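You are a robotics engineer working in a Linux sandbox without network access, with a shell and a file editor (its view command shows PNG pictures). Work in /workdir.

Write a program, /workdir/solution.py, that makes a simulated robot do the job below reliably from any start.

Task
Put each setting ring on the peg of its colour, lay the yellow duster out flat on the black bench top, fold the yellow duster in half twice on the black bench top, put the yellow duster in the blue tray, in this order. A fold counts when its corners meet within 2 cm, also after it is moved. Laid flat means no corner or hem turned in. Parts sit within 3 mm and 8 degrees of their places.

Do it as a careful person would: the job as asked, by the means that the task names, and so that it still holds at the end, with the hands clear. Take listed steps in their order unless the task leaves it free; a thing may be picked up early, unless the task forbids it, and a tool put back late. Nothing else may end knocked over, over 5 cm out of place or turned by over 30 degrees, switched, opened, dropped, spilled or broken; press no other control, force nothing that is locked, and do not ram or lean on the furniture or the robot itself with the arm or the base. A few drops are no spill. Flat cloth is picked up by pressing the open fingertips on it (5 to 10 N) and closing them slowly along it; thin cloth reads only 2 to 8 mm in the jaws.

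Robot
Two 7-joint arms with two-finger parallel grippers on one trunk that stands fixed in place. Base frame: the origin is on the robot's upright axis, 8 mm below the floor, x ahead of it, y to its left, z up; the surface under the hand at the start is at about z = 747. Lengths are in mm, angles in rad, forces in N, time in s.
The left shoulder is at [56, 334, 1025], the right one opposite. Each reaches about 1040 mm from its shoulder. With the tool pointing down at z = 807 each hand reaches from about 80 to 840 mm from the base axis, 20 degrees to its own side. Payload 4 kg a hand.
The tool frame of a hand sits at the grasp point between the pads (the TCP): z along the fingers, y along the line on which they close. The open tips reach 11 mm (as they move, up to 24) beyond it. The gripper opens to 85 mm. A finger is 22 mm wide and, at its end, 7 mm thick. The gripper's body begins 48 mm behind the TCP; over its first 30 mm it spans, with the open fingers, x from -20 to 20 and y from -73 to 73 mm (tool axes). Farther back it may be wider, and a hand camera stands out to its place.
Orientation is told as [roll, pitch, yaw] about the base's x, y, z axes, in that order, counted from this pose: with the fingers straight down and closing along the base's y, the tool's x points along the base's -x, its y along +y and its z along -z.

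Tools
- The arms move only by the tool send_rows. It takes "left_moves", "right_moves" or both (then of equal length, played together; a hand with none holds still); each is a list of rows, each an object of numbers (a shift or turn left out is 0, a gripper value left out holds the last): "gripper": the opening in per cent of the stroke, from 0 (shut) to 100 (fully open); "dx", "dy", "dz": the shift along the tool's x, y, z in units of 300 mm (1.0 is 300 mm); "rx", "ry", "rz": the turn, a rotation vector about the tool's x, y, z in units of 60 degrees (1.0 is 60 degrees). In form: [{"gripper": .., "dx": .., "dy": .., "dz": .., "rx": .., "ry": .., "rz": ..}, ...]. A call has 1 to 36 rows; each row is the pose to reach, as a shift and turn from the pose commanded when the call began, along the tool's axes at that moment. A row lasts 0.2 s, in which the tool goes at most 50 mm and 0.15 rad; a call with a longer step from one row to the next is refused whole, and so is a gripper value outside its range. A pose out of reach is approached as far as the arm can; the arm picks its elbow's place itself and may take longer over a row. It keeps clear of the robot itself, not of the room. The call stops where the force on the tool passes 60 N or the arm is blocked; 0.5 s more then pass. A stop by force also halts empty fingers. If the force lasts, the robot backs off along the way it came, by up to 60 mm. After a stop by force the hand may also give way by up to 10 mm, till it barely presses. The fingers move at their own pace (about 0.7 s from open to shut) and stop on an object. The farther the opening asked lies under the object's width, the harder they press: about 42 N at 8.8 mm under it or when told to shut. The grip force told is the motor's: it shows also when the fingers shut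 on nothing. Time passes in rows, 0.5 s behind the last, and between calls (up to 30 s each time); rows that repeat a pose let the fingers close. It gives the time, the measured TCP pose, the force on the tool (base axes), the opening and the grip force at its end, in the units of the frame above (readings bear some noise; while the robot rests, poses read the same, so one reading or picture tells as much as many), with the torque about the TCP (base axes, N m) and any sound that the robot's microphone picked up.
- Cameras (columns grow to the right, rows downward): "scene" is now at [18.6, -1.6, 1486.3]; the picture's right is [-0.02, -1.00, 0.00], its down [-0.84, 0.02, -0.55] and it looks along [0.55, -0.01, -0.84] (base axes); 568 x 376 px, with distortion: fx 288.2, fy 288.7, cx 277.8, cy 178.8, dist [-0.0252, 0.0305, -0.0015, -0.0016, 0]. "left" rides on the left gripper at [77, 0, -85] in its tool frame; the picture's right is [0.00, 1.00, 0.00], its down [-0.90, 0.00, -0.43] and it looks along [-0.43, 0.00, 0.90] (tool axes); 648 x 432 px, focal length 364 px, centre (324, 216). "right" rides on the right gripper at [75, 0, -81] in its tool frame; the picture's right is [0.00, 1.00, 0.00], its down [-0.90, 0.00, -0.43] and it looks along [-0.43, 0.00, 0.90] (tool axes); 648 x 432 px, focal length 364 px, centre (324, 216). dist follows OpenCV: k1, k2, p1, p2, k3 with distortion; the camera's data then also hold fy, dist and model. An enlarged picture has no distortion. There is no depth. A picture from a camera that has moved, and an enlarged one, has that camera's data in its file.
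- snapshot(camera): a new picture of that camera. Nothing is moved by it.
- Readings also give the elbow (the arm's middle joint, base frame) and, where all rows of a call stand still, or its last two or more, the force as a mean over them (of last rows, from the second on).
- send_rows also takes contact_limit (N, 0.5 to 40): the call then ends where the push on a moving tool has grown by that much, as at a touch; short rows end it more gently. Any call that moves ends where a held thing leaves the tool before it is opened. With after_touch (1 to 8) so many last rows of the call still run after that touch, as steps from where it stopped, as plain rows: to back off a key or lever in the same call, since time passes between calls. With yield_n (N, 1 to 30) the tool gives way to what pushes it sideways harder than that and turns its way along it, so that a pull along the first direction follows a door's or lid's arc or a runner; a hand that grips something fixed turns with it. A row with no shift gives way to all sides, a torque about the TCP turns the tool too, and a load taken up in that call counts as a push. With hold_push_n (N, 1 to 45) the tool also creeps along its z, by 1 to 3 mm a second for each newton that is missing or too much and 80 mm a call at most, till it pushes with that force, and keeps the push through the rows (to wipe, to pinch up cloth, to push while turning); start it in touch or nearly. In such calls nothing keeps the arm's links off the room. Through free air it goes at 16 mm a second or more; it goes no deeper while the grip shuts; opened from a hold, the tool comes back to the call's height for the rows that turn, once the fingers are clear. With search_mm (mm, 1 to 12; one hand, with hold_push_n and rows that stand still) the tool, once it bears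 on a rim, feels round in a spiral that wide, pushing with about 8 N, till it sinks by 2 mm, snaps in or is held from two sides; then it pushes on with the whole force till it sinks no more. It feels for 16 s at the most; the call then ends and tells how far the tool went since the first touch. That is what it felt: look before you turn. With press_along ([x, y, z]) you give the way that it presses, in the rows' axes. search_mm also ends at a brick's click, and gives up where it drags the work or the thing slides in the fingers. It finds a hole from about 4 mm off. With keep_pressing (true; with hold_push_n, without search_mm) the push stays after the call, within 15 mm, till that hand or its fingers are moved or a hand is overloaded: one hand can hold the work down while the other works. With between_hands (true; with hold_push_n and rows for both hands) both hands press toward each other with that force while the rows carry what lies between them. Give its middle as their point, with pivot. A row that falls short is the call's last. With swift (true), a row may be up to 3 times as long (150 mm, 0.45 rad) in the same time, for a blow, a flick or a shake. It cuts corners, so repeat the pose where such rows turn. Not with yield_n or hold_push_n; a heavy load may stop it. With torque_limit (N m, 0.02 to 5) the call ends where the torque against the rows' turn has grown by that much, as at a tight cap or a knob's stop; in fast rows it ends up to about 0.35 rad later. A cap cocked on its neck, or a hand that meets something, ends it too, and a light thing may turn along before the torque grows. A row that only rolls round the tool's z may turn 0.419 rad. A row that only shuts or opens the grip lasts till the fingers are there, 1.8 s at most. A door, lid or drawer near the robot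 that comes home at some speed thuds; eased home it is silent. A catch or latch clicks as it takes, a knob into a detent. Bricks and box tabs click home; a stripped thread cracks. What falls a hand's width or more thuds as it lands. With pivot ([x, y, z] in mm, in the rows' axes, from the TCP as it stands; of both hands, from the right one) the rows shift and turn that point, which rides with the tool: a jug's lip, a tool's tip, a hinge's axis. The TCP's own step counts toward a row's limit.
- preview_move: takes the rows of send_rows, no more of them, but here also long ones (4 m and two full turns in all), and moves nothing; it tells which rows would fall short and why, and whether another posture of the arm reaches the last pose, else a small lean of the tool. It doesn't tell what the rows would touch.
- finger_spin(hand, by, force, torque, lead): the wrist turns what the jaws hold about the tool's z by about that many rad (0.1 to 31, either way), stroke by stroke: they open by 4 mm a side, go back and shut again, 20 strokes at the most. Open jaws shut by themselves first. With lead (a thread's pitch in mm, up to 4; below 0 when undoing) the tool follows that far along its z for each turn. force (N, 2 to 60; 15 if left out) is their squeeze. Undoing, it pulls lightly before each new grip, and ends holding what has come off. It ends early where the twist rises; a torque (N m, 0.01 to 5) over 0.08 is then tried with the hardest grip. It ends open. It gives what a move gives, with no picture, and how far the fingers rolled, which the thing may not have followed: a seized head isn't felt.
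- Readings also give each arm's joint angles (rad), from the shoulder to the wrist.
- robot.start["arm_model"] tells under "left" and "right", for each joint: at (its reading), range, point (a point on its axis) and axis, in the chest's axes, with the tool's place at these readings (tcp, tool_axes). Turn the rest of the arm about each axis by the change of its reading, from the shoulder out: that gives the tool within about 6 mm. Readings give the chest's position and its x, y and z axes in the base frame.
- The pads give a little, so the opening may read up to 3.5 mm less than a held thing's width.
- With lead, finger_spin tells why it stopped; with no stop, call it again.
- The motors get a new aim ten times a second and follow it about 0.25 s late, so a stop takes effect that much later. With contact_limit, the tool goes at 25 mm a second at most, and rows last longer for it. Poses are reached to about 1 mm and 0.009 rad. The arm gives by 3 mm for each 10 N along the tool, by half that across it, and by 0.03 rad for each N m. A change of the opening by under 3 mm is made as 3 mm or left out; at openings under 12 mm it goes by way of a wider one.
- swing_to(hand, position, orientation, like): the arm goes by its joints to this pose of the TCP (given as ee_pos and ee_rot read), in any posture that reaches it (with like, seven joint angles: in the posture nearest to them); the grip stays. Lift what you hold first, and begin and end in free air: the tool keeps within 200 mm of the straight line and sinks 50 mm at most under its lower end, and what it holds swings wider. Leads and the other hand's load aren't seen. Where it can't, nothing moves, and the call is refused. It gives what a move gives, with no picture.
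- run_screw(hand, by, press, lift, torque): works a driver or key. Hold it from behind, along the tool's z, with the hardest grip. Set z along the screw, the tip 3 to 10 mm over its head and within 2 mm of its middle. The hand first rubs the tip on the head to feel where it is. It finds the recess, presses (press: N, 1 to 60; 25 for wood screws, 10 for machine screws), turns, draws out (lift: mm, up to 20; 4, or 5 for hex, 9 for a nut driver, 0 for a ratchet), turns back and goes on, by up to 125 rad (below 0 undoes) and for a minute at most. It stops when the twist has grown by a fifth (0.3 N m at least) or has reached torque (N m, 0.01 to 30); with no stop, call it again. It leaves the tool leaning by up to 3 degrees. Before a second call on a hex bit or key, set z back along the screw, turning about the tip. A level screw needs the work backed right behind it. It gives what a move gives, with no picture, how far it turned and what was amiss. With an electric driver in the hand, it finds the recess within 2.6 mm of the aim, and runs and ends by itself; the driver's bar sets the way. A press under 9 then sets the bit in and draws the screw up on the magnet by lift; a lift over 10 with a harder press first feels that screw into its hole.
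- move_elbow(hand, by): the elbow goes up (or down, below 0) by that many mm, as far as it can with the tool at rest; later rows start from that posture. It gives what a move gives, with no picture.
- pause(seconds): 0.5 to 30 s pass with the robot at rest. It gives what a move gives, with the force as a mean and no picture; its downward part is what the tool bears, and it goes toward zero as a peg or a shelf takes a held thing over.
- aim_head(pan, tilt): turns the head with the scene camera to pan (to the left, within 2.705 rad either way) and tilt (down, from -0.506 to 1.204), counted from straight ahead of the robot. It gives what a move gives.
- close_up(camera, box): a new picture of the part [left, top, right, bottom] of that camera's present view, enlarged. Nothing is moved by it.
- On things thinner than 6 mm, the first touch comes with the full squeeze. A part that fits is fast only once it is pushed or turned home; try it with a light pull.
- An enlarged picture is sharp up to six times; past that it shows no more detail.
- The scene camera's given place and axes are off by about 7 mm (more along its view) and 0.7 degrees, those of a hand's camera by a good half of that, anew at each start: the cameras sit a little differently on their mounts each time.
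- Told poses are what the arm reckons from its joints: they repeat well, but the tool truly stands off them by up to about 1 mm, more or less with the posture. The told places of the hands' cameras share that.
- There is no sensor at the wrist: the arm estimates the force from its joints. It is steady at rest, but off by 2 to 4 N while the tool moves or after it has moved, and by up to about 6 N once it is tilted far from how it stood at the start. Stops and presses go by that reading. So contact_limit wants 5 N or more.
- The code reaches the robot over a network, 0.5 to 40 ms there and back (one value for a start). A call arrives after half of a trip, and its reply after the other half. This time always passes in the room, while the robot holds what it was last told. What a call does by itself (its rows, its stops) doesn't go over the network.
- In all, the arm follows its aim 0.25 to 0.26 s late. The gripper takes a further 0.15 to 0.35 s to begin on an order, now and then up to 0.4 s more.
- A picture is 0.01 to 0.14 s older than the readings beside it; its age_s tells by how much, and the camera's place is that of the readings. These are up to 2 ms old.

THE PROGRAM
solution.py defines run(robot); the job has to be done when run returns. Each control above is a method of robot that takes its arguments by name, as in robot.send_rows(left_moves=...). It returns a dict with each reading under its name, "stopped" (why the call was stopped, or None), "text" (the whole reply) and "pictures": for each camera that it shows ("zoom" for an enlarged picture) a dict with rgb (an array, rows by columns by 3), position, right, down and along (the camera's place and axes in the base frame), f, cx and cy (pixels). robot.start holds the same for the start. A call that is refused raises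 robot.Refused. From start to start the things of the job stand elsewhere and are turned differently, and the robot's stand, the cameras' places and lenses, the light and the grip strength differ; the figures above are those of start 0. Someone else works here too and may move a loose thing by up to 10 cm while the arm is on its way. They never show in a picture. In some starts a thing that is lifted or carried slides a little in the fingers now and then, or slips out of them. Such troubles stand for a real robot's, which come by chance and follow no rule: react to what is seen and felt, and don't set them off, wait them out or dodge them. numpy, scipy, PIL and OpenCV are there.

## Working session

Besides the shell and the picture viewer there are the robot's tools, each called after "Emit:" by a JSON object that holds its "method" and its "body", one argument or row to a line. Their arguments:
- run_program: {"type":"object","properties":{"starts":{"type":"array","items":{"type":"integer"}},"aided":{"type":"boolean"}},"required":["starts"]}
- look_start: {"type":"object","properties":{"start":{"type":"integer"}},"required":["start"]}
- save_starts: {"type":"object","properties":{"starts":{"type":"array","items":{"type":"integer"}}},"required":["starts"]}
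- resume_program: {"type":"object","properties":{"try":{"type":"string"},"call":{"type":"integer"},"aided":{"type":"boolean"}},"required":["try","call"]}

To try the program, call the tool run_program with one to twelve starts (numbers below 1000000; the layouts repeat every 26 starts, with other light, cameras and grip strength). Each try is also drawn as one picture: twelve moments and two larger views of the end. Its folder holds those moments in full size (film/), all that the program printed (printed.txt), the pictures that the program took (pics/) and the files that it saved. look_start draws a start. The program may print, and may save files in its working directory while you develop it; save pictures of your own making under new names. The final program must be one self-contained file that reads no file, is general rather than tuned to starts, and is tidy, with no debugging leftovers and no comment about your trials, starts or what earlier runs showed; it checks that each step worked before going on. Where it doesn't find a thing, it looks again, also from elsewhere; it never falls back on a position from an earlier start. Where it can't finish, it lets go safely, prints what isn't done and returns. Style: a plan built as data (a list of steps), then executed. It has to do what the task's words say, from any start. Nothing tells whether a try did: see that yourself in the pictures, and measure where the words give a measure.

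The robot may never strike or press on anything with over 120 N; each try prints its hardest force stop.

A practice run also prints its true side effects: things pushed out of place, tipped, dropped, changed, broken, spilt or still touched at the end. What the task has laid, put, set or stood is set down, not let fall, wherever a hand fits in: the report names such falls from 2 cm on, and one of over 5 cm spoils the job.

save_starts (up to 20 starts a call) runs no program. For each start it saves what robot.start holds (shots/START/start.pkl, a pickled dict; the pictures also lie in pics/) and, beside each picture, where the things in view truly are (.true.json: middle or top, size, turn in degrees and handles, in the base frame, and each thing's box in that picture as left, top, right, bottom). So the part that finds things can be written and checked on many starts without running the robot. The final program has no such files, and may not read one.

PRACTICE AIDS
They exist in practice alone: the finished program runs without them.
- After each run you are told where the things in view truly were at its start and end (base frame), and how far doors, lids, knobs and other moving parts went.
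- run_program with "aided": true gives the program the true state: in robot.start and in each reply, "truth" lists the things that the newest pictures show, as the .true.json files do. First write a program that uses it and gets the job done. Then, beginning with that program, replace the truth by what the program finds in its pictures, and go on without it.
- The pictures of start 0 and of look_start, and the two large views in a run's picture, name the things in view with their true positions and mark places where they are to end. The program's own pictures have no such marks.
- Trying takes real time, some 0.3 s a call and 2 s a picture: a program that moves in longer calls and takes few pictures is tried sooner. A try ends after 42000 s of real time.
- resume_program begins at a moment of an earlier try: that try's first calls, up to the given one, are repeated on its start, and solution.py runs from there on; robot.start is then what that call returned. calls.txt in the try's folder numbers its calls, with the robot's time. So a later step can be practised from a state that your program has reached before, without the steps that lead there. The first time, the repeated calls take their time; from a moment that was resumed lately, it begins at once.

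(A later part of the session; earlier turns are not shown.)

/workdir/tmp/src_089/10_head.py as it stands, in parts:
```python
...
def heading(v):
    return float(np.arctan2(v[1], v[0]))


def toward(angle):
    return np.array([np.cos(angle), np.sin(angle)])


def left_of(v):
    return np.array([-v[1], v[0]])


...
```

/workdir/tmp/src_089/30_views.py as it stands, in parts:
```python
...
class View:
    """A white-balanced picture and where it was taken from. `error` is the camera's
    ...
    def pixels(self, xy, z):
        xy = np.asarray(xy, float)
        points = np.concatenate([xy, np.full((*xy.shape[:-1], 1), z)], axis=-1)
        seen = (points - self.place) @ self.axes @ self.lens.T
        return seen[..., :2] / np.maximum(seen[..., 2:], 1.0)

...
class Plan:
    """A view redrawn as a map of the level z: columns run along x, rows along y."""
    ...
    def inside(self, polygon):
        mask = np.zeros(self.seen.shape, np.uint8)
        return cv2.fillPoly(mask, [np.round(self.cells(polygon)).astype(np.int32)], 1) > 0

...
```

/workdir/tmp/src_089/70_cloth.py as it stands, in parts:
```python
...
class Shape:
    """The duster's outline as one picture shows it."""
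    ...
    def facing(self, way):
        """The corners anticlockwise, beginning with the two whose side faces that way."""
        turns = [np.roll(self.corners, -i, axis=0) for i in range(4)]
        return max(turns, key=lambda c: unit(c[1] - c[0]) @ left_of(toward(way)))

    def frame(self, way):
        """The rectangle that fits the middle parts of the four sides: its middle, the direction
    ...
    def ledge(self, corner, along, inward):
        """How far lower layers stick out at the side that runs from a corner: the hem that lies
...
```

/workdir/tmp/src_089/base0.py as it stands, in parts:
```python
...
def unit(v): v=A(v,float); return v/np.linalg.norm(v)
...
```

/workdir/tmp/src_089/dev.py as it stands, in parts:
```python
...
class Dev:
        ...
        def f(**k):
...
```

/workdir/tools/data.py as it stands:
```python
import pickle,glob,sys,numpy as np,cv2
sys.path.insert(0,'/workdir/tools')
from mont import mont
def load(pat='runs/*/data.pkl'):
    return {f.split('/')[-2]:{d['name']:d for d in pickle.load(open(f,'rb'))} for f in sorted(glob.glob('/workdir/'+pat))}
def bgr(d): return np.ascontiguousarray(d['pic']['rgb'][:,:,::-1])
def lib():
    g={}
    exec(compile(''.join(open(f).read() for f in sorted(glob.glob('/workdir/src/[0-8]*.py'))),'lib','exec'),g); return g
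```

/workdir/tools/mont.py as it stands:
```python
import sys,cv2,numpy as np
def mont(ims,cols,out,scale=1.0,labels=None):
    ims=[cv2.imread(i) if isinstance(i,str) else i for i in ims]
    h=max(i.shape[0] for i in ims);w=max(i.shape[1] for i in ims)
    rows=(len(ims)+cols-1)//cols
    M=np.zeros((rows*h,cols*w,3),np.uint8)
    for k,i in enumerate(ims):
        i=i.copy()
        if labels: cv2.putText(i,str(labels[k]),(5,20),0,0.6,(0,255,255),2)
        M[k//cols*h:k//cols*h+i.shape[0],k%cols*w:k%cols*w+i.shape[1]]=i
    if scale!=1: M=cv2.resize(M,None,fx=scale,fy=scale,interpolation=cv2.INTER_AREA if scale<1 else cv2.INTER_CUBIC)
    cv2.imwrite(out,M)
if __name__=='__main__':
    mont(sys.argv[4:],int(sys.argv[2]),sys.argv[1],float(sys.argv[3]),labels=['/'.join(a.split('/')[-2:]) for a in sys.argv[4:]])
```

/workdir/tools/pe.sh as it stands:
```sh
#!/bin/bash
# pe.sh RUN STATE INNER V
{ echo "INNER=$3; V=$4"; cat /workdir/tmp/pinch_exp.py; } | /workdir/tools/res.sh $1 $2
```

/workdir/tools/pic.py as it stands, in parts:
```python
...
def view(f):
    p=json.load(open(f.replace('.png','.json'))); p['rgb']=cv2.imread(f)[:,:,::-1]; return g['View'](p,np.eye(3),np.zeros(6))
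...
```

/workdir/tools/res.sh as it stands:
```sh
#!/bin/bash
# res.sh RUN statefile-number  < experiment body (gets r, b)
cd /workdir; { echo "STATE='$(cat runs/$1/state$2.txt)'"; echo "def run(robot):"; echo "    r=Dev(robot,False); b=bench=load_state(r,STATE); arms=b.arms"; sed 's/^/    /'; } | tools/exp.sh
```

```bash
cd /workdir && export PYTHONPATH=$PYTHONPATH:tools; cat > tools/shp.py <<'X'
import pickle,glob,re,numpy as np,cv2
from data import lib
G=lib(); G['DBG']=lambda *a:None; G['SHOW']=lambda *a:None; globals().update({k:v for k,v in G.items() if not k.startswith('__')})
def shape_of(s):
    v=View.__new__(View); v.told_place=s['place']; v.told_axes=s['axes']; v.mount=np.eye(3); v.error=np.zeros(6); v.lens=s['lens']; v.rgb=np.float32(s['rgb'])
    o=s['outline']; p=Plan(v,(o.min(0)+o.max(0))/2,np.ptp(o,axis=0).max()/2+70,s['z']); return Shape(p,p.inside(o))
def stages(pats,name):
    for run in sorted(sum([glob.glob(f'/workdir/runs/{p}_*') for p in pats],[])):
        try: S={s['n']:s for s in pickle.load(open(run+'/shapes.pkl','rb'))}
        except FileNotFoundError: continue
        bottom=None
        for part in open(run+'/log.txt').read().split(' STEP '):
            T=[S[int(t)] for t in re.findall(r'#(\d+) TRUE',part)]; f=re.findall(r'frame \[.*?\] \[(.*?)\]',part)
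            if part.startswith('fold the duster in half\n') and f and len(T)>1:
                C=np.array(T[-2]['truth']['own_corners'])[:,:2]; bottom=(C-C.mean(0))@np.array(f[-1].split(),float)>0
            if part.startswith(name) and T: yield run[14:17]+'/'+run.split('start')[1],part,T,bottom
X
cat > tmp/inner.py <<'X'
from shp import *
from mont import mont
R=[];ims=[];lb=[]
for name,part,T,bottom in stages(['073','074','078','089'],'fold the duster in half again'):
    if bottom is None: continue
    s=T[0]; sh=shape_of(s); C=np.array(s['truth']['own_corners'])[:,:2]
    m,a,L,W=sh.frame(0); l=left_of(a); far=(C-m)@a>0
    order=[np.flatnonzero((far==x)&(bottom==y))[0] for x,y in((0,0),(0,1),(1,1),(1,0))]; P=(C[order]-m)@a
    u,v=(sh.outline-m)@a,(sh.outline-m)@l
    ends=lambda lo,hi:[np.median(u[(v<W/2-lo)&(v>W/2-hi)&(u*k>100)]) for k in(-1,1)]
    eo,ec=ends(15,45),ends(W-50,W-20); c=sh.facing(0)
    ln=sh.ledge(c[2],unit(c[3]-c[2]),a); lf=sh.ledge(c[1],unit(c[0]-c[1]),-a)
    print(f"{name:8} P {P.round()} open {np.round(eo,1)} crease {np.round(ec,1)} Lo {eo[1]-eo[0]:.0f} Lc {ec[1]-ec[0]:.0f} ledge n {ln:.1f} ({P[0]-P[1]:.0f}) f {lf:.1f} ({P[2]-P[3]:.0f}) in {(P[1]+P[2])/2:.1f}")
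    R.append([*P,*eo,*ec,ln,lf])
    for k in (2,1):
        q=sh.plan.view.pixels(c[k]-28*l,s['z']); ims.append(cv2.resize(cv2.getRectSubPix(s['rgb'],(90,44),(float(q[0]),float(q[1])))[:,:,::-1],None,fx=2.2,fy=2.2,interpolation=cv2.INTER_CUBIC)); lb.append(name if k==2 else '')
np.save('tmp/inner.npy',R); mont(ims,8,'tmp/a.png',1,lb)
X
python3 tmp/inner.py
```

```text
073/29   P [-169. -180.  176.  180.] open [-180.6  180.4] crease [-179.8  180.2] Lo 361 Lc 360 ledge n 6.0 (11) f 1.5 (-4) in -2.1
073/33   P [-176. -177.  177.  175.] open [-179.9  180.7] crease [-180.8  181.9] Lo 361 Lc 363 ledge n 4.5 (1) f 1.5 (2) in -0.1
073/35   P [-170. -184.  153.  173.] open [-184.3  185.8] crease [-182.2  181.8] Lo 370 Lc 364 ledge n 6.5 (14) f 1.5 (-20) in -15.4
073/36   P [-179. -179.  176.  175.] open [-180.5  180.5] crease [-180.  180.] Lo 361 Lc 360 ledge n 1.0 (0) f 2.0 (1) in -1.4
073/38   P [-169. -183.  171.  177.] open [-181.7  182.3] crease [-179.2  179.8] Lo 364 Lc 359 ledge n 8.0 (14) f 1.5 (-6) in -6.4
073/38   P [-179. -177.  175.  171.] open [-177.9  180.8] crease [-178.5  178.5] Lo 359 Lc 357 ledge n 1.0 (-2) f 2.0 (4) in -1.0
073/38   P [-182. -177.  178.  173.] open [-178.1  181. ] crease [-180.6  178.9] Lo 359 Lc 360 ledge n 1.5 (-5) f 2.0 (5) in 0.6
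073/39   P [-168. -174.  175.  175.] open [-175.5  180.1] crease [-181.1  176.5] Lo 356 Lc 358 ledge n 1.5 (6) f 1.8 (-1) in 0.4
073/40   P [-168. -181.  172.  175.] open [-181.3  181.9] crease [-180.3  184.3] Lo 363 Lc 365 ledge n 6.5 (14) f 2.0 (-3) in -4.8
074/27   P [-179. -179.  172.  174.] open [-180.4  180.7] crease [-180.5  180.9] Lo 361 Lc 361 ledge n 1.0 (-0) f 2.0 (-1) in -3.3
074/52   P [-175. -178.  179.  176.] open [-178.6  180.4] crease [-180.2  179.8] Lo 359 Lc 360 ledge n 1.0 (3) f 1.5 (3) in 1.0
074/53   P [-183. -178.  175.  173.] open [-182.  181.] crease [-182.1  179.9] Lo 363 Lc 362 ledge n 1.5 (-5) f 2.0 (2) in -1.7
074/54   P [-180. -177.  176.  174.] open [-178.7  179.9] crease [-180.8  180.9] Lo 359 Lc 362 ledge n 1.5 (-3) f 2.0 (2) in -0.4
074/56   P [-175. -183.  173.  175.] open [-180.7  181.2] crease [-181.2  184.1] Lo 362 Lc 365 ledge n 5.5 (8) f 1.5 (-2) in -4.6
074/57   P [-173. -180.  173.  173.] open [-178.2  179. ] crease [-179.4  181.9] Lo 357 Lc 361 ledge n 7.0 (7) f 1.5 (0) in -3.3
074/58   P [-170. -177.  124.  176.] open [-177.6  178.6] crease [-174.7  181.8] Lo 356 Lc 356 ledge n 6.5 (8) f 1.5 (-51) in -26.5
074/60   P [-173. -179.  177.  178.] open [-181.1  180.8] crease [-179.7  180.4] Lo 362 Lc 360 ledge n 8.0 (6) f 1.5 (-1) in -1.5
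074/60   P [-176. -175.  179.  175.] open [-177.3  178.8] crease [-181.  181.] Lo 356 Lc 362 ledge n 1.5 (-1) f 1.5 (4) in 1.8
074/63   P [-177. -179.  177.  174.] open [-179.3  178.7] crease [-179.1  178.9] Lo 358 Lc 358 ledge n 1.0 (2) f 1.0 (3) in -0.6
074/67   P [-171. -185.  158.  176.] open [-179.7  182.3] crease [-180.1  181.8] Lo 362 Lc 362 ledge n 11.0 (14) f 2.0 (-19) in -13.6
078/55   P [-170. -182.  174.  174.] open [-182.1  179. ] crease [-180.6  182.4] Lo 361 Lc 363 ledge n 9.0 (12) f 2.0 (0) in -4.4
078/59   P [-180. -179.  178.  174.] open [-179.4  181.7] crease [-180.9  180.4] Lo 361 Lc 361 ledge n 1.5 (-1) f 1.5 (5) in -0.2
078/61   P [-169. -183.  172.  180.] open [-184.3  184.7] crease [-180.2  184.8] Lo 369 Lc 365 ledge n 9.0 (14) f 1.5 (-8) in -5.7
078/62   P [-178. -178.  177.  176.] open [-180.3  180.7] crease [-179.9  180.6] Lo 361 Lc 361 ledge n 0.5 (-0) f 1.5 (1) in -0.8
078/64   P [-169. -181.  170.  173.] open [-181.8  180.2] crease [-179.7  182.3] Lo 362 Lc 362 ledge n 9.0 (12) f 2.0 (-3) in -5.4
078/65   P [-176. -184.  157.  176.] open [-183.3  187.2] crease [-180.1  181.9] Lo 371 Lc 362 ledge n 8.5 (8) f 2.5 (-19) in -13.4
078/66   P [-171. -183.  170.  175.] open [-183.2  180.8] crease [-179.8  182.2] Lo 364 Lc 362 ledge n 10.0 (12) f 2.0 (-5) in -6.4
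078/66   P [-179. -176.  180.  162.] open [-179.9  183.1] crease [-179.4  179.1] Lo 363 Lc 358 ledge n 1.5 (-3) f 2.0 (18) in 2.1
078/84   P [-181. -176.  180.  174.] open [-180.  181.] crease [-180.  180.] Lo 361 Lc 360 ledge n 1.2 (-4) f 2.0 (6) in 1.5
089/105  P [-176. -182.  175.  177.] open [-183.1  183. ] crease [-181.1  181.3] Lo 366 Lc 362 ledge n 8.0 (6) f 1.5 (-3) in -3.6
089/78   P [-174. -184.  172.  174.] open [-183.8  183.3] crease [-178.8  180.2] Lo 367 Lc 359 ledge n 8.0 (10) f 1.5 (-2) in -5.7
089/80   P [-176. -181.  162.  177.] open [-180.6  180.8] crease [-180.9  181.5] Lo 361 Lc 362 ledge n 5.5 (5) f 1.5 (-15) in -9.5
089/82   P [-180. -177.  176.  170.] open [-180.1  179.1] crease [-180.7  183.3] Lo 359 Lc 364 ledge n 1.5 (-4) f 1.5 (6) in -0.3
089/83   P [-174. -178.  174.  173.] open [-180.   178.8] crease [-179.3  180.6] Lo 359 Lc 360 ledge n 4.5 (4) f 1.5 (1) in -2.4
089/86   P [-178. -177.  179.  176.] open [-179.6  182.5] crease [-178.9  178.3] Lo 362 Lc 357 ledge n 1.5 (-2) f 2.0 (4) in 1.5
089/86   P [-174. -172.  178.  172.] open [-178.5  178.6] crease [-178.6  178.5] Lo 357 Lc 357 ledge n 1.0 (-2) f 1.5 (6) in 2.8
089/89   P [-172. -181.  174.  177.] open [-181.2  181.8] crease [-181.   181.5] Lo 363 Lc 363 ledge n 6.0 (9) f 1.8 (-3) in -3.3
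089/91   P [-175. -177.  172.  177.] open [-178.6  181. ] crease [-180.1  180.9] Lo 360 Lc 361 ledge n 5.0 (3) f 1.5 (-5) in -2.5
089/92   P [-172. -181.  172.  172.] open [-182.1  181. ] crease [-178.5  180.5] Lo 363 Lc 359 ledge n 6.0 (9) f 2.0 (-1) in -4.8
089/93   P [-168. -182.  174.  180.] open [-184.   183.9] crease [-179.8  179.3] Lo 368 Lc 359 ledge n 11.5 (14) f 2.0 (-6) in -4.3
089/93   P [-179. -174.  181.  173.] open [-179.5  181.5] crease [-180.4  177.3] Lo 361 Lc 358 ledge n 2.0 (-5) f 2.5 (8) in 3.5
```

View /workdir/tmp/a.png

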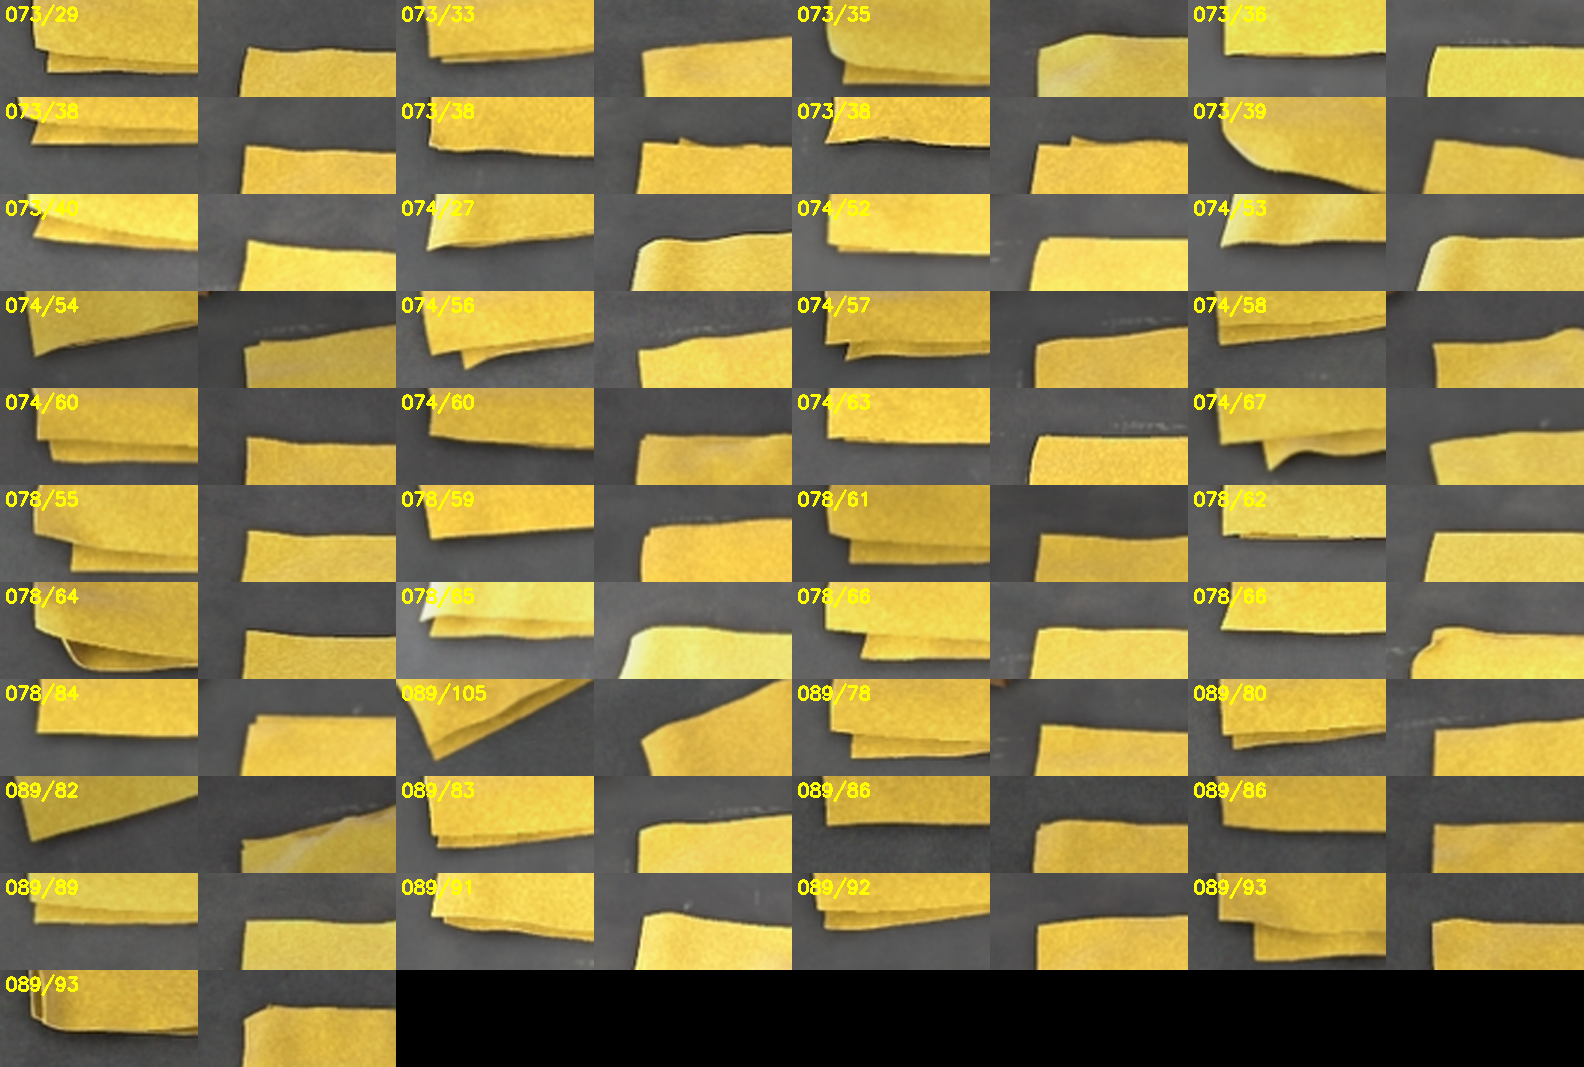

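```bash
cd /workdir && export PYTHONPATH=$PYTHONPATH:tools; cat > tmp/f1aim.py <<'X'
from shp import *
R=[]
for name,part,T,bottom in stages(['073','074','078','089'],'fold the duster in half\n'):
    rw=re.findall(r'runway \[(.*?)\] (\S+)',part); w=re.findall(r'pinch (.*)',part)
    if not rw or len(T)<2 or max(eval(w[-1]))>3.2: continue
    s=T[-2]; sh=shape_of(s); C=np.array(s['truth']['own_corners'],float)[:,:2]
    a0=np.array(re.findall(r'frame \[.*?\] \[(.*?)\]',part)[-1].split(),float)
    m,a,L,W=sh.frame(heading(a0)); l=left_of(a); lf=(C-m)@l>0
    o=[np.flatnonzero((lf==x)&(bottom==y))[0] for x,y in((0,0),(0,1),(1,0),(1,1))]
    tips=sorted([np.array(t.split(','),float) for t in re.findall(r"', \[(.*?)\], \[",re.findall(r'grips (.*)',part)[-1])],key=lambda t:t@l)
    u,v=(sh.outline-m)@a,(sh.outline-m)@l
    mid=lambda c,h:np.mean([np.median(u[(abs(v-c)<h)&(u*k>100)]) for k in(-1,1)])
    loc=[(t-m)@a-mid((t-m)@l,25) for t in tips]; loc2=[(t-m)@a-mid((t-m)@l*0.75,40) for t in tips]
    m0,m1=C[o[:2]].mean(0),C[o[2:]].mean(0); n=-left_of(unit(m1-m0)); tru=[(t-m0)@n for t in tips]
    n2=unit(C[[o[1],o[3]]].mean(0)-C[[o[0],o[2]]].mean(0)); skew=n2@unit(m1-m0)*253
    b=toward(np.radians(float(rw[-1][1]))); D=np.array(T[-1]['truth']['own_corners'],float)[o,:2]@np.array([b,left_of(b)]).T; E=np.r_[D[0]-D[1],D[2]-D[3]]
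    if abs(E).max()>35: continue
    print(f"{name:8} take {np.degrees(heading(a)):4.0f} loc {np.round(loc,1)} true {np.round(tru,1)} skew {skew:.1f} off {E.round()}")
    R.append([*loc,*loc2,*tru,skew,*E,heading(a)])
R=np.array(R); np.save('tmp/f1aim.npy',R)
def fit(y,X,n):
    X=np.c_[X,np.ones(len(y))]; c=np.linalg.lstsq(X,y,rcond=None)[0]; print(n,c.round(2),'sd',y.std().round(1),'->',(y-X@c).std().round(1))
sh=np.minimum((R[:,8]+R[:,10])/2,R[:,8])
for n,i in(('loc',0),('loc2',2),('true',4)): fit(sh,R[:,i]-R[:,i+1],n); fit(sh,np.c_[R[:,i]-R[:,i+1],R[:,6]],n+' skew')
fit(R[:,4]-R[:,5],R[:,0]-R[:,1],'true~loc'); fit(R[:,4]-R[:,5],R[:,6],'true~skew')
X
python3 tmp/f1aim.py
```

```text
073/29   take  -92 loc [-0.3  0.5] true [-1.8 -1.1] skew -1.7 off [-6. 11. -3.  4.]
073/33   take  -92 loc [ 0.5 -0.5] true [1.4 0.5] skew -0.1 off [-4.  1. -4. -2.]
073/36   take  -94 loc [ 0.4 -0.1] true [ 1.4 -0.7] skew 2.4 off [-8.  0. -3. -1.]
073/38   take  -89 loc [-1.3 -0. ] true [-3.4 -1.8] skew -3.3 off [-5. 14. -1.  6.]
073/38   take  -87 loc [-1.6  1.3] true [1.3 1.8] skew -2.1 off [ -1.  -2. -19.  -4.]
073/38   take  -89 loc [ 0.4 -0.4] true [-0.1  1.6] skew -1.4 off [ -3.  -5. -17.  -5.]
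073/39   take  -94 loc [0.1 0.2] true [1.1 1.3] skew -0.2 off [-15.   7. -10.   1.]
073/40   take  -86 loc [-0.6 -0.6] true [-1.9 -1.6] skew -3.2 off [ -4.  14. -17.   4.]
074/27   take   -2 loc [-2.  -3.7] true [-3.3 -3.8] skew 2.0 off [-8. -0. -3.  1.]
074/52   take  -86 loc [-2.3 -3.1] true [-1.5 -3. ] skew 0.5 off [-5.  3. -3. -3.]
074/53   take   -1 loc [-1.6 -4.1] true [-1.4 -2.7] skew 5.0 off [-7. -5. -3. -2.]
074/54   take  -85 loc [-2.2 -3.3] true [-0.3 -1.5] skew -0.3 off [-5. -3. -8. -3.]
074/56   take  -84 loc [-2.8 -3.6] true [-0.6 -2.9] skew 0.3 off [-13.   8.  -4.   2.]
074/57   take  -88 loc [-3.1 -2.8] true [-0.9 -2.6] skew -0.1 off [-7.  7. -5. -0.]
074/60   take  -95 loc [-4.  -2.1] true [-4.8 -4. ] skew -0.5 off [-6.  6. -4.  1.]
074/60   take  -96 loc [-3.  -3.5] true [-4.9 -6.9] skew 4.6 off [-3. -1. -2. -4.]
074/63   take  -96 loc [-2.3 -3.3] true [-1.2 -4.1] skew 3.5 off [-7.  2. -2. -3.]
074/67   take  -73 loc [-4.8 -2.7] true [-9.5 -0.4] skew -16.3 off [-18.  14. -19.  18.]
078/55   take  -92 loc [-3. -4.] true [-4.8 -5.4] skew 2.3 off [-15.  12.  -1.   0.]
078/59   take  -92 loc [-2.6 -4. ] true [-0.3 -3.5] skew 2.4 off [-2. -1. -3. -5.]
078/61   take  -87 loc [-3.1 -2.9] true [-2.7 -0.8] skew -3.6 off [-10.  14.  -4.   8.]
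078/62   take  -94 loc [-2.5 -3.7] true [-1.4 -3.8] skew 2.7 off [-7.  0. -1. -1.]
078/64   take  -87 loc [-3.5 -3.5] true [-4.1 -4.2] skew -1.5 off [-16.  12.  -5.   3.]
078/65   take   -5 loc [-2.8 -2.7] true [-1.5  1.5] skew -7.8 off [ -8.   8. -17.  19.]
078/66   take  -86 loc [-3.9 -2.7] true [-5.9 -3.5] skew -4.1 off [-15.  12.  -3.   5.]
078/66   take  -87 loc [-1.9 -4. ] true [-0.1 -8.1] skew 11.7 off [ -6.  -3.   2. -18.]
078/67   take   -4 loc [-3.1 -4.3] true [-1.2  1.3] skew -5.5 off [ -8.   9. -16.  24.]
078/84   take  -92 loc [-2.7 -3.1] true [-3.8 -6.1] skew 4.3 off [-4. -4. -4. -6.]
089/105  take   -3 loc [-7.2 -6.9] true [-7.1 -6.3] skew -1.4 off [-0.  6. -3.  3.]
089/78   take  -86 loc [-4.8 -4.3] true [-4.2 -4.5] skew -2.0 off [-10.  10.  -2.   2.]
089/80   take  -85 loc [-4.9 -4.6] true [-4.1 -1. ] skew -7.2 off [ -3.   5. -14.  14.]
089/82   take  -83 loc [-5.2 -4.9] true [-5.  -5.3] skew -3.4 off [-7. 14.  9. 27.]
089/82   take  -84 loc [-4.7 -5.1] true [-2.2 -4.9] skew 4.4 off [-5. -4. -1. -6.]
089/83   take  -88 loc [-5.3 -5.3] true [-6.9 -5.8] skew -1.5 off [-2.  4. -2. -1.]
089/86   take  -95 loc [-4.7 -4.2] true [-5.3 -6.9] skew 2.9 off [-4. -2. -2. -4.]
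089/86   take  -92 loc [-4.6 -4.3] true [-4.8 -6.8] skew 4.0 off [-1. -2.  0. -6.]
089/89   take -101 loc [-4.9 -3.6] true [-6.9 -6.3] skew -3.5 off [-2.  9. -2.  3.]
089/91   take   -4 loc [-5.7 -6.1] true [-5.2 -4.7] skew 0.4 off [ -5.   3. -34.   8.]
089/92   take  -85 loc [-5.9 -4. ] true [-5.9 -5.1] skew -1.8 off [-3.  9. -5.  0.]
089/93   take   -5 loc [-6.2 -6. ] true [-4.5 -2.1] skew -5.7 off [-14.  14.  -5.   6.]
089/93   take   -7 loc [-6.3 -6.8] true [-5.1 -6.3] skew 2.1 off [  4.  -5. -11.  -8.]
loc [-2.45  2.71] sd 5.9 -> 5.2
loc skew [-0.12 -1.03  1.97] sd 5.9 -> 3.5
loc2 [-3.69  2.9 ] sd 5.9 -> 5.0
loc2 skew [-1.07 -0.94  2.12] sd 5.9 -> 3.4
true [-1.64  2.83] sd 5.9 -> 4.1
true skew [ 0.77 -1.46  1.58] sd 5.9 -> 3.5
true~loc [1.27 0.09] sd 2.5 -> 2.1
true~skew [0.54 0.48] sd 2.5 -> 0.9
```

```bash
cd /workdir && tools/pe.sh 089_start86 237 "[1,2]" "[dict(turn=0.3,off=-6),dict(turn=-0.3,off=-6),dict(inset=20,off=-6),dict(span=67,off=-6)]" >/dev/null
```

```text
(no output)
```

Emit:
{"method": "resume_program", "body": {
  "try": "089_start86",
  "call": 237,
  "aided": true
}}

```text
start 86: the program ran to its end; ended at 437 s after 17 calls; force stops 0; side effects: gc cloth is still touched; picture: runs/115_start86/film.png
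truly, at the start (base frame, mm): wooden peg stand middle [624.0, 130.0, 764.0], turned -124.0 degrees; white-banded setting ring middle [511.0, 290.0, 752.0], turned -84.0 degrees; blue-banded setting ring middle [461.0, 189.0, 752.0], turned 108.0 degrees; green-banded setting ring middle [716.0, 340.0, 752.0], turned -166.0 degrees; red-banded setting ring middle [413.0, 70.0, 752.0], turned -103.0 degrees; yellow duster middle [774.0, -171.0, 764.0], its own corners [[715.0, -105.0, 748.0], [644.0, -203.0, 746.0], [850.0, -207.0, 746.0], [871.0, -85.0, 746.0]], 28% lying open; black bench top top [651.0, -173.0, 745.0], turned -96.0 degrees; tray top [638.0, -469.0, 749.0], turned -127.0 degrees; blue tray middle [638.0, -469.0, 758.0], turned -127.0 degrees
truly, at the end (base frame, mm): wooden peg stand middle [623.0, 130.0, 764.0], turned -124.0 degrees; white-banded setting ring middle [671.0, 200.0, 770.0], turned -57.0 degrees; blue-banded setting ring middle [642.0, 159.0, 770.0], turned -149.0 degrees; green-banded setting ring middle [612.0, 114.0, 770.0], turned -154.0 degrees; red-banded setting ring middle [578.0, 64.0, 770.0], turned -54.0 degrees; yellow duster middle [448.0, -136.0, 856.0], its own corners [[438.0, -39.0, 781.0], [432.0, -52.0, 769.0], [464.0, -92.0, 746.0], [457.0, -72.0, 771.0]], 8% lying open; black bench top top [651.0, -173.0, 745.0], turned -96.0 degrees; tray top [638.0, -469.0, 749.0], turned -127.0 degrees; blue tray middle [638.0, -469.0, 758.0], turned -127.0 degrees
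RES {'turn': 0.3, 'off': -6} aim -5.7 moved [ 29.  29. -24. -31.] [4.1, 5.5] [3.5, 3.5] len [140. 150. 173. 146.] y [92. 79. 39. 59.]
```

Emit:
{"method": "resume_program", "body": {
  "try": "089_start86",
  "call": 237,
  "aided": true
}}

```text
start 86: the program ran to its end; ended at 435 s after 15 calls; force stops 0; side effects: gc cloth is still touched; picture: runs/116_start86/film.png
truly, at the start (base frame, mm): wooden peg stand middle [624.0, 130.0, 764.0], turned -124.0 degrees; white-banded setting ring middle [511.0, 290.0, 752.0], turned -84.0 degrees; blue-banded setting ring middle [461.0, 189.0, 752.0], turned 108.0 degrees; green-banded setting ring middle [716.0, 340.0, 752.0], turned -166.0 degrees; red-banded setting ring middle [413.0, 70.0, 752.0], turned -103.0 degrees; yellow duster middle [774.0, -171.0, 764.0], its own corners [[715.0, -105.0, 748.0], [644.0, -203.0, 746.0], [850.0, -207.0, 746.0], [871.0, -85.0, 746.0]], 28% lying open; black bench top top [651.0, -173.0, 745.0], turned -96.0 degrees; tray top [638.0, -469.0, 749.0], turned -127.0 degrees; blue tray middle [638.0, -469.0, 758.0], turned -127.0 degrees
truly, at the end (base frame, mm): wooden peg stand middle [623.0, 130.0, 764.0], turned -124.0 degrees; white-banded setting ring middle [671.0, 200.0, 770.0], turned -57.0 degrees; blue-banded setting ring middle [642.0, 159.0, 770.0], turned -149.0 degrees; green-banded setting ring middle [612.0, 114.0, 770.0], turned -154.0 degrees; red-banded setting ring middle [578.0, 64.0, 770.0], turned -54.0 degrees; yellow duster middle [446.0, -133.0, 855.0], its own corners [[443.0, -52.0, 772.0], [442.0, -59.0, 768.0], [451.0, -52.0, 763.0], [469.0, -52.0, 770.0]], 7% lying open; black bench top top [651.0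, -173.0, 745.0], turned -96.0 degrees; tray top [638.0, -469.0, 749.0], turned -127.0 degrees; blue tray middle [638.0, -469.0, 758.0], turned -127.0 degrees
RES {'turn': -0.3, 'off': -6} aim -5.3 moved [ 31.  31. -28. -29.] [6.4, 3.5] [4.1, 3.5] len [147. 150. 156. 151.] y [79. 72. 79. 79.]
```

Emit:
{"method": "resume_program", "body": {
  "try": "089_start86",
  "call": 237,
  "aided": true
}}

```text
start 86: the program ran to its end; ended at 435 s after 15 calls; force stops 0; side effects: gc cloth is still touched; picture: runs/117_start86/film.png
truly, at the start (base frame, mm): wooden peg stand middle [624.0, 130.0, 764.0], turned -124.0 degrees; white-banded setting ring middle [511.0, 290.0, 752.0], turned -84.0 degrees; blue-banded setting ring middle [461.0, 189.0, 752.0], turned 108.0 degrees; green-banded setting ring middle [716.0, 340.0, 752.0], turned -166.0 degrees; red-banded setting ring middle [413.0, 70.0, 752.0], turned -103.0 degrees; yellow duster middle [774.0, -171.0, 764.0], its own corners [[715.0, -105.0, 748.0], [644.0, -203.0, 746.0], [850.0, -207.0, 746.0], [871.0, -85.0, 746.0]], 28% lying open; black bench top top [651.0, -173.0, 745.0], turned -96.0 degrees; tray top [638.0, -469.0, 749.0], turned -127.0 degrees; blue tray middle [638.0, -469.0, 758.0], turned -127.0 degrees
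truly, at the end (base frame, mm): wooden peg stand middle [623.0, 130.0, 764.0], turned -124.0 degrees; white-banded setting ring middle [671.0, 200.0, 770.0], turned -57.0 degrees; blue-banded setting ring middle [642.0, 159.0, 770.0], turned -149.0 degrees; green-banded setting ring middle [612.0, 114.0, 770.0], turned -154.0 degrees; red-banded setting ring middle [578.0, 64.0, 770.0], turned -54.0 degrees; yellow duster middle [446.0, -131.0, 850.0], its own corners [[446.0, -42.0, 775.0], [440.0, -65.0, 756.0], [450.0, -55.0, 753.0], [464.0, -47.0, 772.0]], 6% lying open; black bench top top [651.0, -173.0, 745.0], turned -96.0 degrees; tray top [638.0, -469.0, 749.0], turned -127.0 degrees; blue tray middle [638.0, -469.0, 758.0], turned -127.0 degrees
RES {'inset': 20, 'off': -6} aim -5.3 moved [ 31.  23. -21. -29.] [3.5, 5.2] [3.5, 3.2] len [144. 162. 165. 148.] y [89. 66. 76. 84.]
```

Emit:
{"method": "resume_program", "body": {
  "try": "089_start86",
  "call": 237,
  "aided": true
}}

```text
start 86: the program ran to its end; ended at 434 s after 15 calls; force stops 0; side effects: gc cloth is still touched; picture: runs/118_start86/film.png
truly, at the start (base frame, mm): wooden peg stand middle [624.0, 130.0, 764.0], turned -124.0 degrees; white-banded setting ring middle [511.0, 290.0, 752.0], turned -84.0 degrees; blue-banded setting ring middle [461.0, 189.0, 752.0], turned 108.0 degrees; green-banded setting ring middle [716.0, 340.0, 752.0], turned -166.0 degrees; red-banded setting ring middle [413.0, 70.0, 752.0], turned -103.0 degrees; yellow duster middle [774.0, -171.0, 764.0], its own corners [[715.0, -105.0, 748.0], [644.0, -203.0, 746.0], [850.0, -207.0, 746.0], [871.0, -85.0, 746.0]], 28% lying open; black bench top top [651.0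, -173.0, 745.0], turned -96.0 degrees; tray top [638.0, -469.0, 749.0], turned -127.0 degrees; blue tray middle [638.0, -469.0, 758.0], turned -127.0 degrees
truly, at the end (base frame, mm): wooden peg stand middle [623.0, 130.0, 764.0], turned -124.0 degrees; white-banded setting ring middle [671.0, 200.0, 770.0], turned -57.0 degrees; blue-banded setting ring middle [642.0, 159.0, 770.0], turned -149.0 degrees; green-banded setting ring middle [612.0, 114.0, 770.0], turned -154.0 degrees; red-banded setting ring middle [578.0, 64.0, 770.0], turned -54.0 degrees; yellow duster middle [446.0, -129.0, 854.0], its own corners [[442.0, -43.0, 775.0], [441.0, -47.0, 772.0], [448.0, -42.0, 772.0], [467.0, -48.0, 774.0]], 6% lying open; black bench top top [651.0, -173.0, 745.0], turned -96.0 degrees; tray top [638.0, -469.0, 749.0], turned -127.0 degrees; blue tray middle [638.0, -469.0, 758.0], turned -127.0 degrees
RES {'span': 67, 'off': -6} aim -5.7 moved [ 31.  31. -34. -35.] [3.5, 3.2] [3.5, 3.2] len [146. 148. 149. 148.] y [88. 84. 89. 83.]
```

```bash
cd /workdir && tools/pe.sh 089_start86 237 "[1,2]" "[dict(span=68,rspan=68,off=o) for o in (-3,2.5,0,4.5)]" >/dev/null
```

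```text
(no output)
```

Emit:
{"method": "resume_program", "body": {
  "try": "089_start86",
  "call": 237,
  "aided": true
}}

```text
start 86: the program ran to its end; ended at 435 s after 15 calls; force stops 0; side effects: gc cloth is still touched; picture: runs/119_start86/film.png
truly, at the start (base frame, mm): wooden peg stand middle [624.0, 130.0, 764.0], turned -124.0 degrees; white-banded setting ring middle [511.0, 290.0, 752.0], turned -84.0 degrees; blue-banded setting ring middle [461.0, 189.0, 752.0], turned 108.0 degrees; green-banded setting ring middle [716.0, 340.0, 752.0], turned -166.0 degrees; red-banded setting ring middle [413.0, 70.0, 752.0], turned -103.0 degrees; yellow duster middle [774.0, -171.0, 764.0], its own corners [[715.0, -105.0, 748.0], [644.0, -203.0, 746.0], [850.0, -207.0, 746.0], [871.0, -85.0, 746.0]], 28% lying open; black bench top top [651.0, -173.0, 745.0], turned -96.0 degrees; tray top [638.0, -469.0, 749.0], turned -127.0 degrees; blue tray middle [638.0, -469.0, 758.0], turned -127.0 degrees
truly, at the end (base frame, mm): wooden peg stand middle [623.0, 130.0, 764.0], turned -124.0 degrees; white-banded setting ring middle [671.0, 200.0, 770.0], turned -57.0 degrees; blue-banded setting ring middle [642.0, 159.0, 770.0], turned -149.0 degrees; green-banded setting ring middle [612.0, 114.0, 770.0], turned -154.0 degrees; red-banded setting ring middle [578.0, 64.0, 770.0], turned -54.0 degrees; yellow duster middle [448.0, -127.0, 855.0], its own corners [[441.0, -39.0, 775.0], [441.0, -44.0, 773.0], [448.0, -42.0, 770.0], [460.0, -45.0, 775.0]], 6% lying open; black bench top top [651.0, -173.0, 745.0], turned -96.0 degrees; tray top [638.0, -469.0, 749.0], turned -127.0 degrees; blue tray middle [638.0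, -469.0, 758.0], turned -127.0 degrees
RES {'span': 68, 'rspan': 68, 'off': -3} aim -2.1 moved [ 33.  33. -31. -32.] [4.1, 6.1] [3.5, 3.5] len [147. 148. 151. 146.] y [92. 87. 89. 86.]
```

Emit:
{"method": "resume_program", "body": {
  "try": "089_start86",
  "call": 237,
  "aided": true
}}

```text
start 86: the program ran to its end; ended at 435 s after 15 calls; force stops 0; side effects: gc cloth is still touched; picture: runs/120_start86/film.png
truly, at the start (base frame, mm): wooden peg stand middle [624.0, 130.0, 764.0], turned -124.0 degrees; white-banded setting ring middle [511.0, 290.0, 752.0], turned -84.0 degrees; blue-banded setting ring middle [461.0, 189.0, 752.0], turned 108.0 degrees; green-banded setting ring middle [716.0, 340.0, 752.0], turned -166.0 degrees; red-banded setting ring middle [413.0, 70.0, 752.0], turned -103.0 degrees; yellow duster middle [774.0, -171.0, 764.0], its own corners [[715.0, -105.0, 748.0], [644.0, -203.0, 746.0], [850.0, -207.0, 746.0], [871.0, -85.0, 746.0]], 28% lying open; black bench top top [651.0, -173.0, 745.0], turned -96.0 degrees; tray top [638.0, -469.0, 749.0], turned -127.0 degrees; blue tray middle [638.0, -469.0, 758.0], turned -127.0 degrees
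truly, at the end (base frame, mm): wooden peg stand middle [623.0, 130.0, 764.0], turned -124.0 degrees; white-banded setting ring middle [671.0, 200.0, 770.0], turned -57.0 degrees; blue-banded setting ring middle [642.0, 159.0, 770.0], turned -149.0 degrees; green-banded setting ring middle [612.0, 114.0, 770.0], turned -154.0 degrees; red-banded setting ring middle [578.0, 64.0, 770.0], turned -54.0 degrees; yellow duster middle [452.0, -128.0, 855.0], its own corners [[444.0, -40.0, 773.0], [445.0, -45.0, 772.0], [452.0, -46.0, 767.0], [466.0, -43.0, 779.0]], 6% lying open; black bench top top [651.0, -173.0, 745.0], turned -96.0 degrees; tray top [638.0, -469.0, 749.0], turned -127.0 degrees; blue tray middle [638.0, -469.0, 758.0], turned -127.0 degrees
RES {'span': 68, 'rspan': 68, 'off': 2.5} aim 2.7 moved [ 35.  35. -27. -32.] [6.4, 3.5] [4.1, 3.5] len [149. 149. 154. 143.] y [91. 86. 85. 88.]
```

Emit:
{"method": "resume_program", "body": {
  "try": "089_start86",
  "call": 237,
  "aided": true
}}

```text
start 86: the program ran to its end; ended at 431 s after 15 calls; force stops 0; side effects: gc cloth is still touched; picture: runs/121_start86/film.png
truly, at the start (base frame, mm): wooden peg stand middle [624.0, 130.0, 764.0], turned -124.0 degrees; white-banded setting ring middle [511.0, 290.0, 752.0], turned -84.0 degrees; blue-banded setting ring middle [461.0, 189.0, 752.0], turned 108.0 degrees; green-banded setting ring middle [716.0, 340.0, 752.0], turned -166.0 degrees; red-banded setting ring middle [413.0, 70.0, 752.0], turned -103.0 degrees; yellow duster middle [774.0, -171.0, 764.0], its own corners [[715.0, -105.0, 748.0], [644.0, -203.0, 746.0], [850.0, -207.0, 746.0], [871.0, -85.0, 746.0]], 28% lying open; black bench top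 top [651.0, -173.0, 745.0], turned -96.0 degrees; tray top [638.0, -469.0, 749.0], turned -127.0 degrees; blue tray middle [638.0, -469.0, 758.0], turned -127.0 degrees
truly, at the end (base frame, mm): wooden peg stand middle [623.0, 130.0, 764.0], turned -124.0 degrees; white-banded setting ring middle [671.0, 200.0, 770.0], turned -57.0 degrees; blue-banded setting ring middle [642.0, 159.0, 770.0], turned -149.0 degrees; green-banded setting ring middle [612.0, 114.0, 770.0], turned -154.0 degrees; red-banded setting ring middle [578.0, 64.0, 770.0], turned -54.0 degrees; yellow duster middle [452.0, -129.0, 856.0], its own corners [[447.0, -46.0, 774.0], [447.0, -49.0, 772.0], [453.0, -45.0, 769.0], [471.0, -46.0, 775.0]], 6% lying open; black bench top top [651.0, -173.0, 745.0], turned -96.0 degrees; tray top [638.0, -469.0, 749.0], turned -127.0 degrees; blue tray middle [638.0, -469.0, 758.0], turned -127.0 degrees
RES {'span': 68, 'rspan': 68, 'off': 0} aim -0.4 moved [ 33.  33. -29. -30.] [4.1, 3.5] [4.1, 3.5] len [146. 147. 151. 147.] y [85. 82. 86. 85.]
```

Emit:
{"method": "resume_program", "body": {
  "try": "089_start86",
  "call": 237,
  "aided": true
}}

```text
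start 86: the program ran to its end; ended at 435 s after 15 calls; force stops 0; side effects: gc cloth is still touched; picture: runs/122_start86/film.png
truly, at the start (base frame, mm): wooden peg stand middle [624.0, 130.0, 764.0], turned -124.0 degrees; white-banded setting ring middle [511.0, 290.0, 752.0], turned -84.0 degrees; blue-banded setting ring middle [461.0, 189.0, 752.0], turned 108.0 degrees; green-banded setting ring middle [716.0, 340.0, 752.0], turned -166.0 degrees; red-banded setting ring middle [413.0, 70.0, 752.0], turned -103.0 degrees; yellow duster middle [774.0, -171.0, 764.0], its own corners [[715.0, -105.0, 748.0], [644.0, -203.0, 746.0], [850.0, -207.0, 746.0], [871.0, -85.0, 746.0]], 28% lying open; black bench top top [651.0, -173.0, 745.0], turned -96.0 degrees; tray top [638.0, -469.0, 749.0], turned -127.0 degrees; blue tray middle [638.0, -469.0, 758.0], turned -127.0 degrees
truly, at the end (base frame, mm): wooden peg stand middle [623.0, 130.0, 764.0], turned -124.0 degrees; white-banded setting ring middle [671.0, 200.0, 770.0], turned -57.0 degrees; blue-banded setting ring middle [642.0, 159.0, 770.0], turned -149.0 degrees; green-banded setting ring middle [612.0, 114.0, 770.0], turned -154.0 degrees; red-banded setting ring middle [578.0, 64.0, 770.0], turned -54.0 degrees; yellow duster middle [457.0, -133.0, 852.0], its own corners [[462.0, -37.0, 777.0], [451.0, -61.0, 759.0], [459.0, -63.0, 755.0], [474.0, -51.0, 777.0]], 6% lying open; black bench top top [651.0, -173.0, 745.0], turned -96.0 degrees; tray top [638.0, -469.0, 749.0], turned -127.0 degrees; blue tray middle [638.0, -469.0, 758.0], turned -127.0 degrees
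RES {'span': 68, 'rspan': 68, 'off': 4.5} aim 4.9 moved [ 39.  38. -19. -32.] [4.3, 4.1] [4.3, 4.1] len [147. 161. 164. 145.] y [94. 70. 68. 79.]
```

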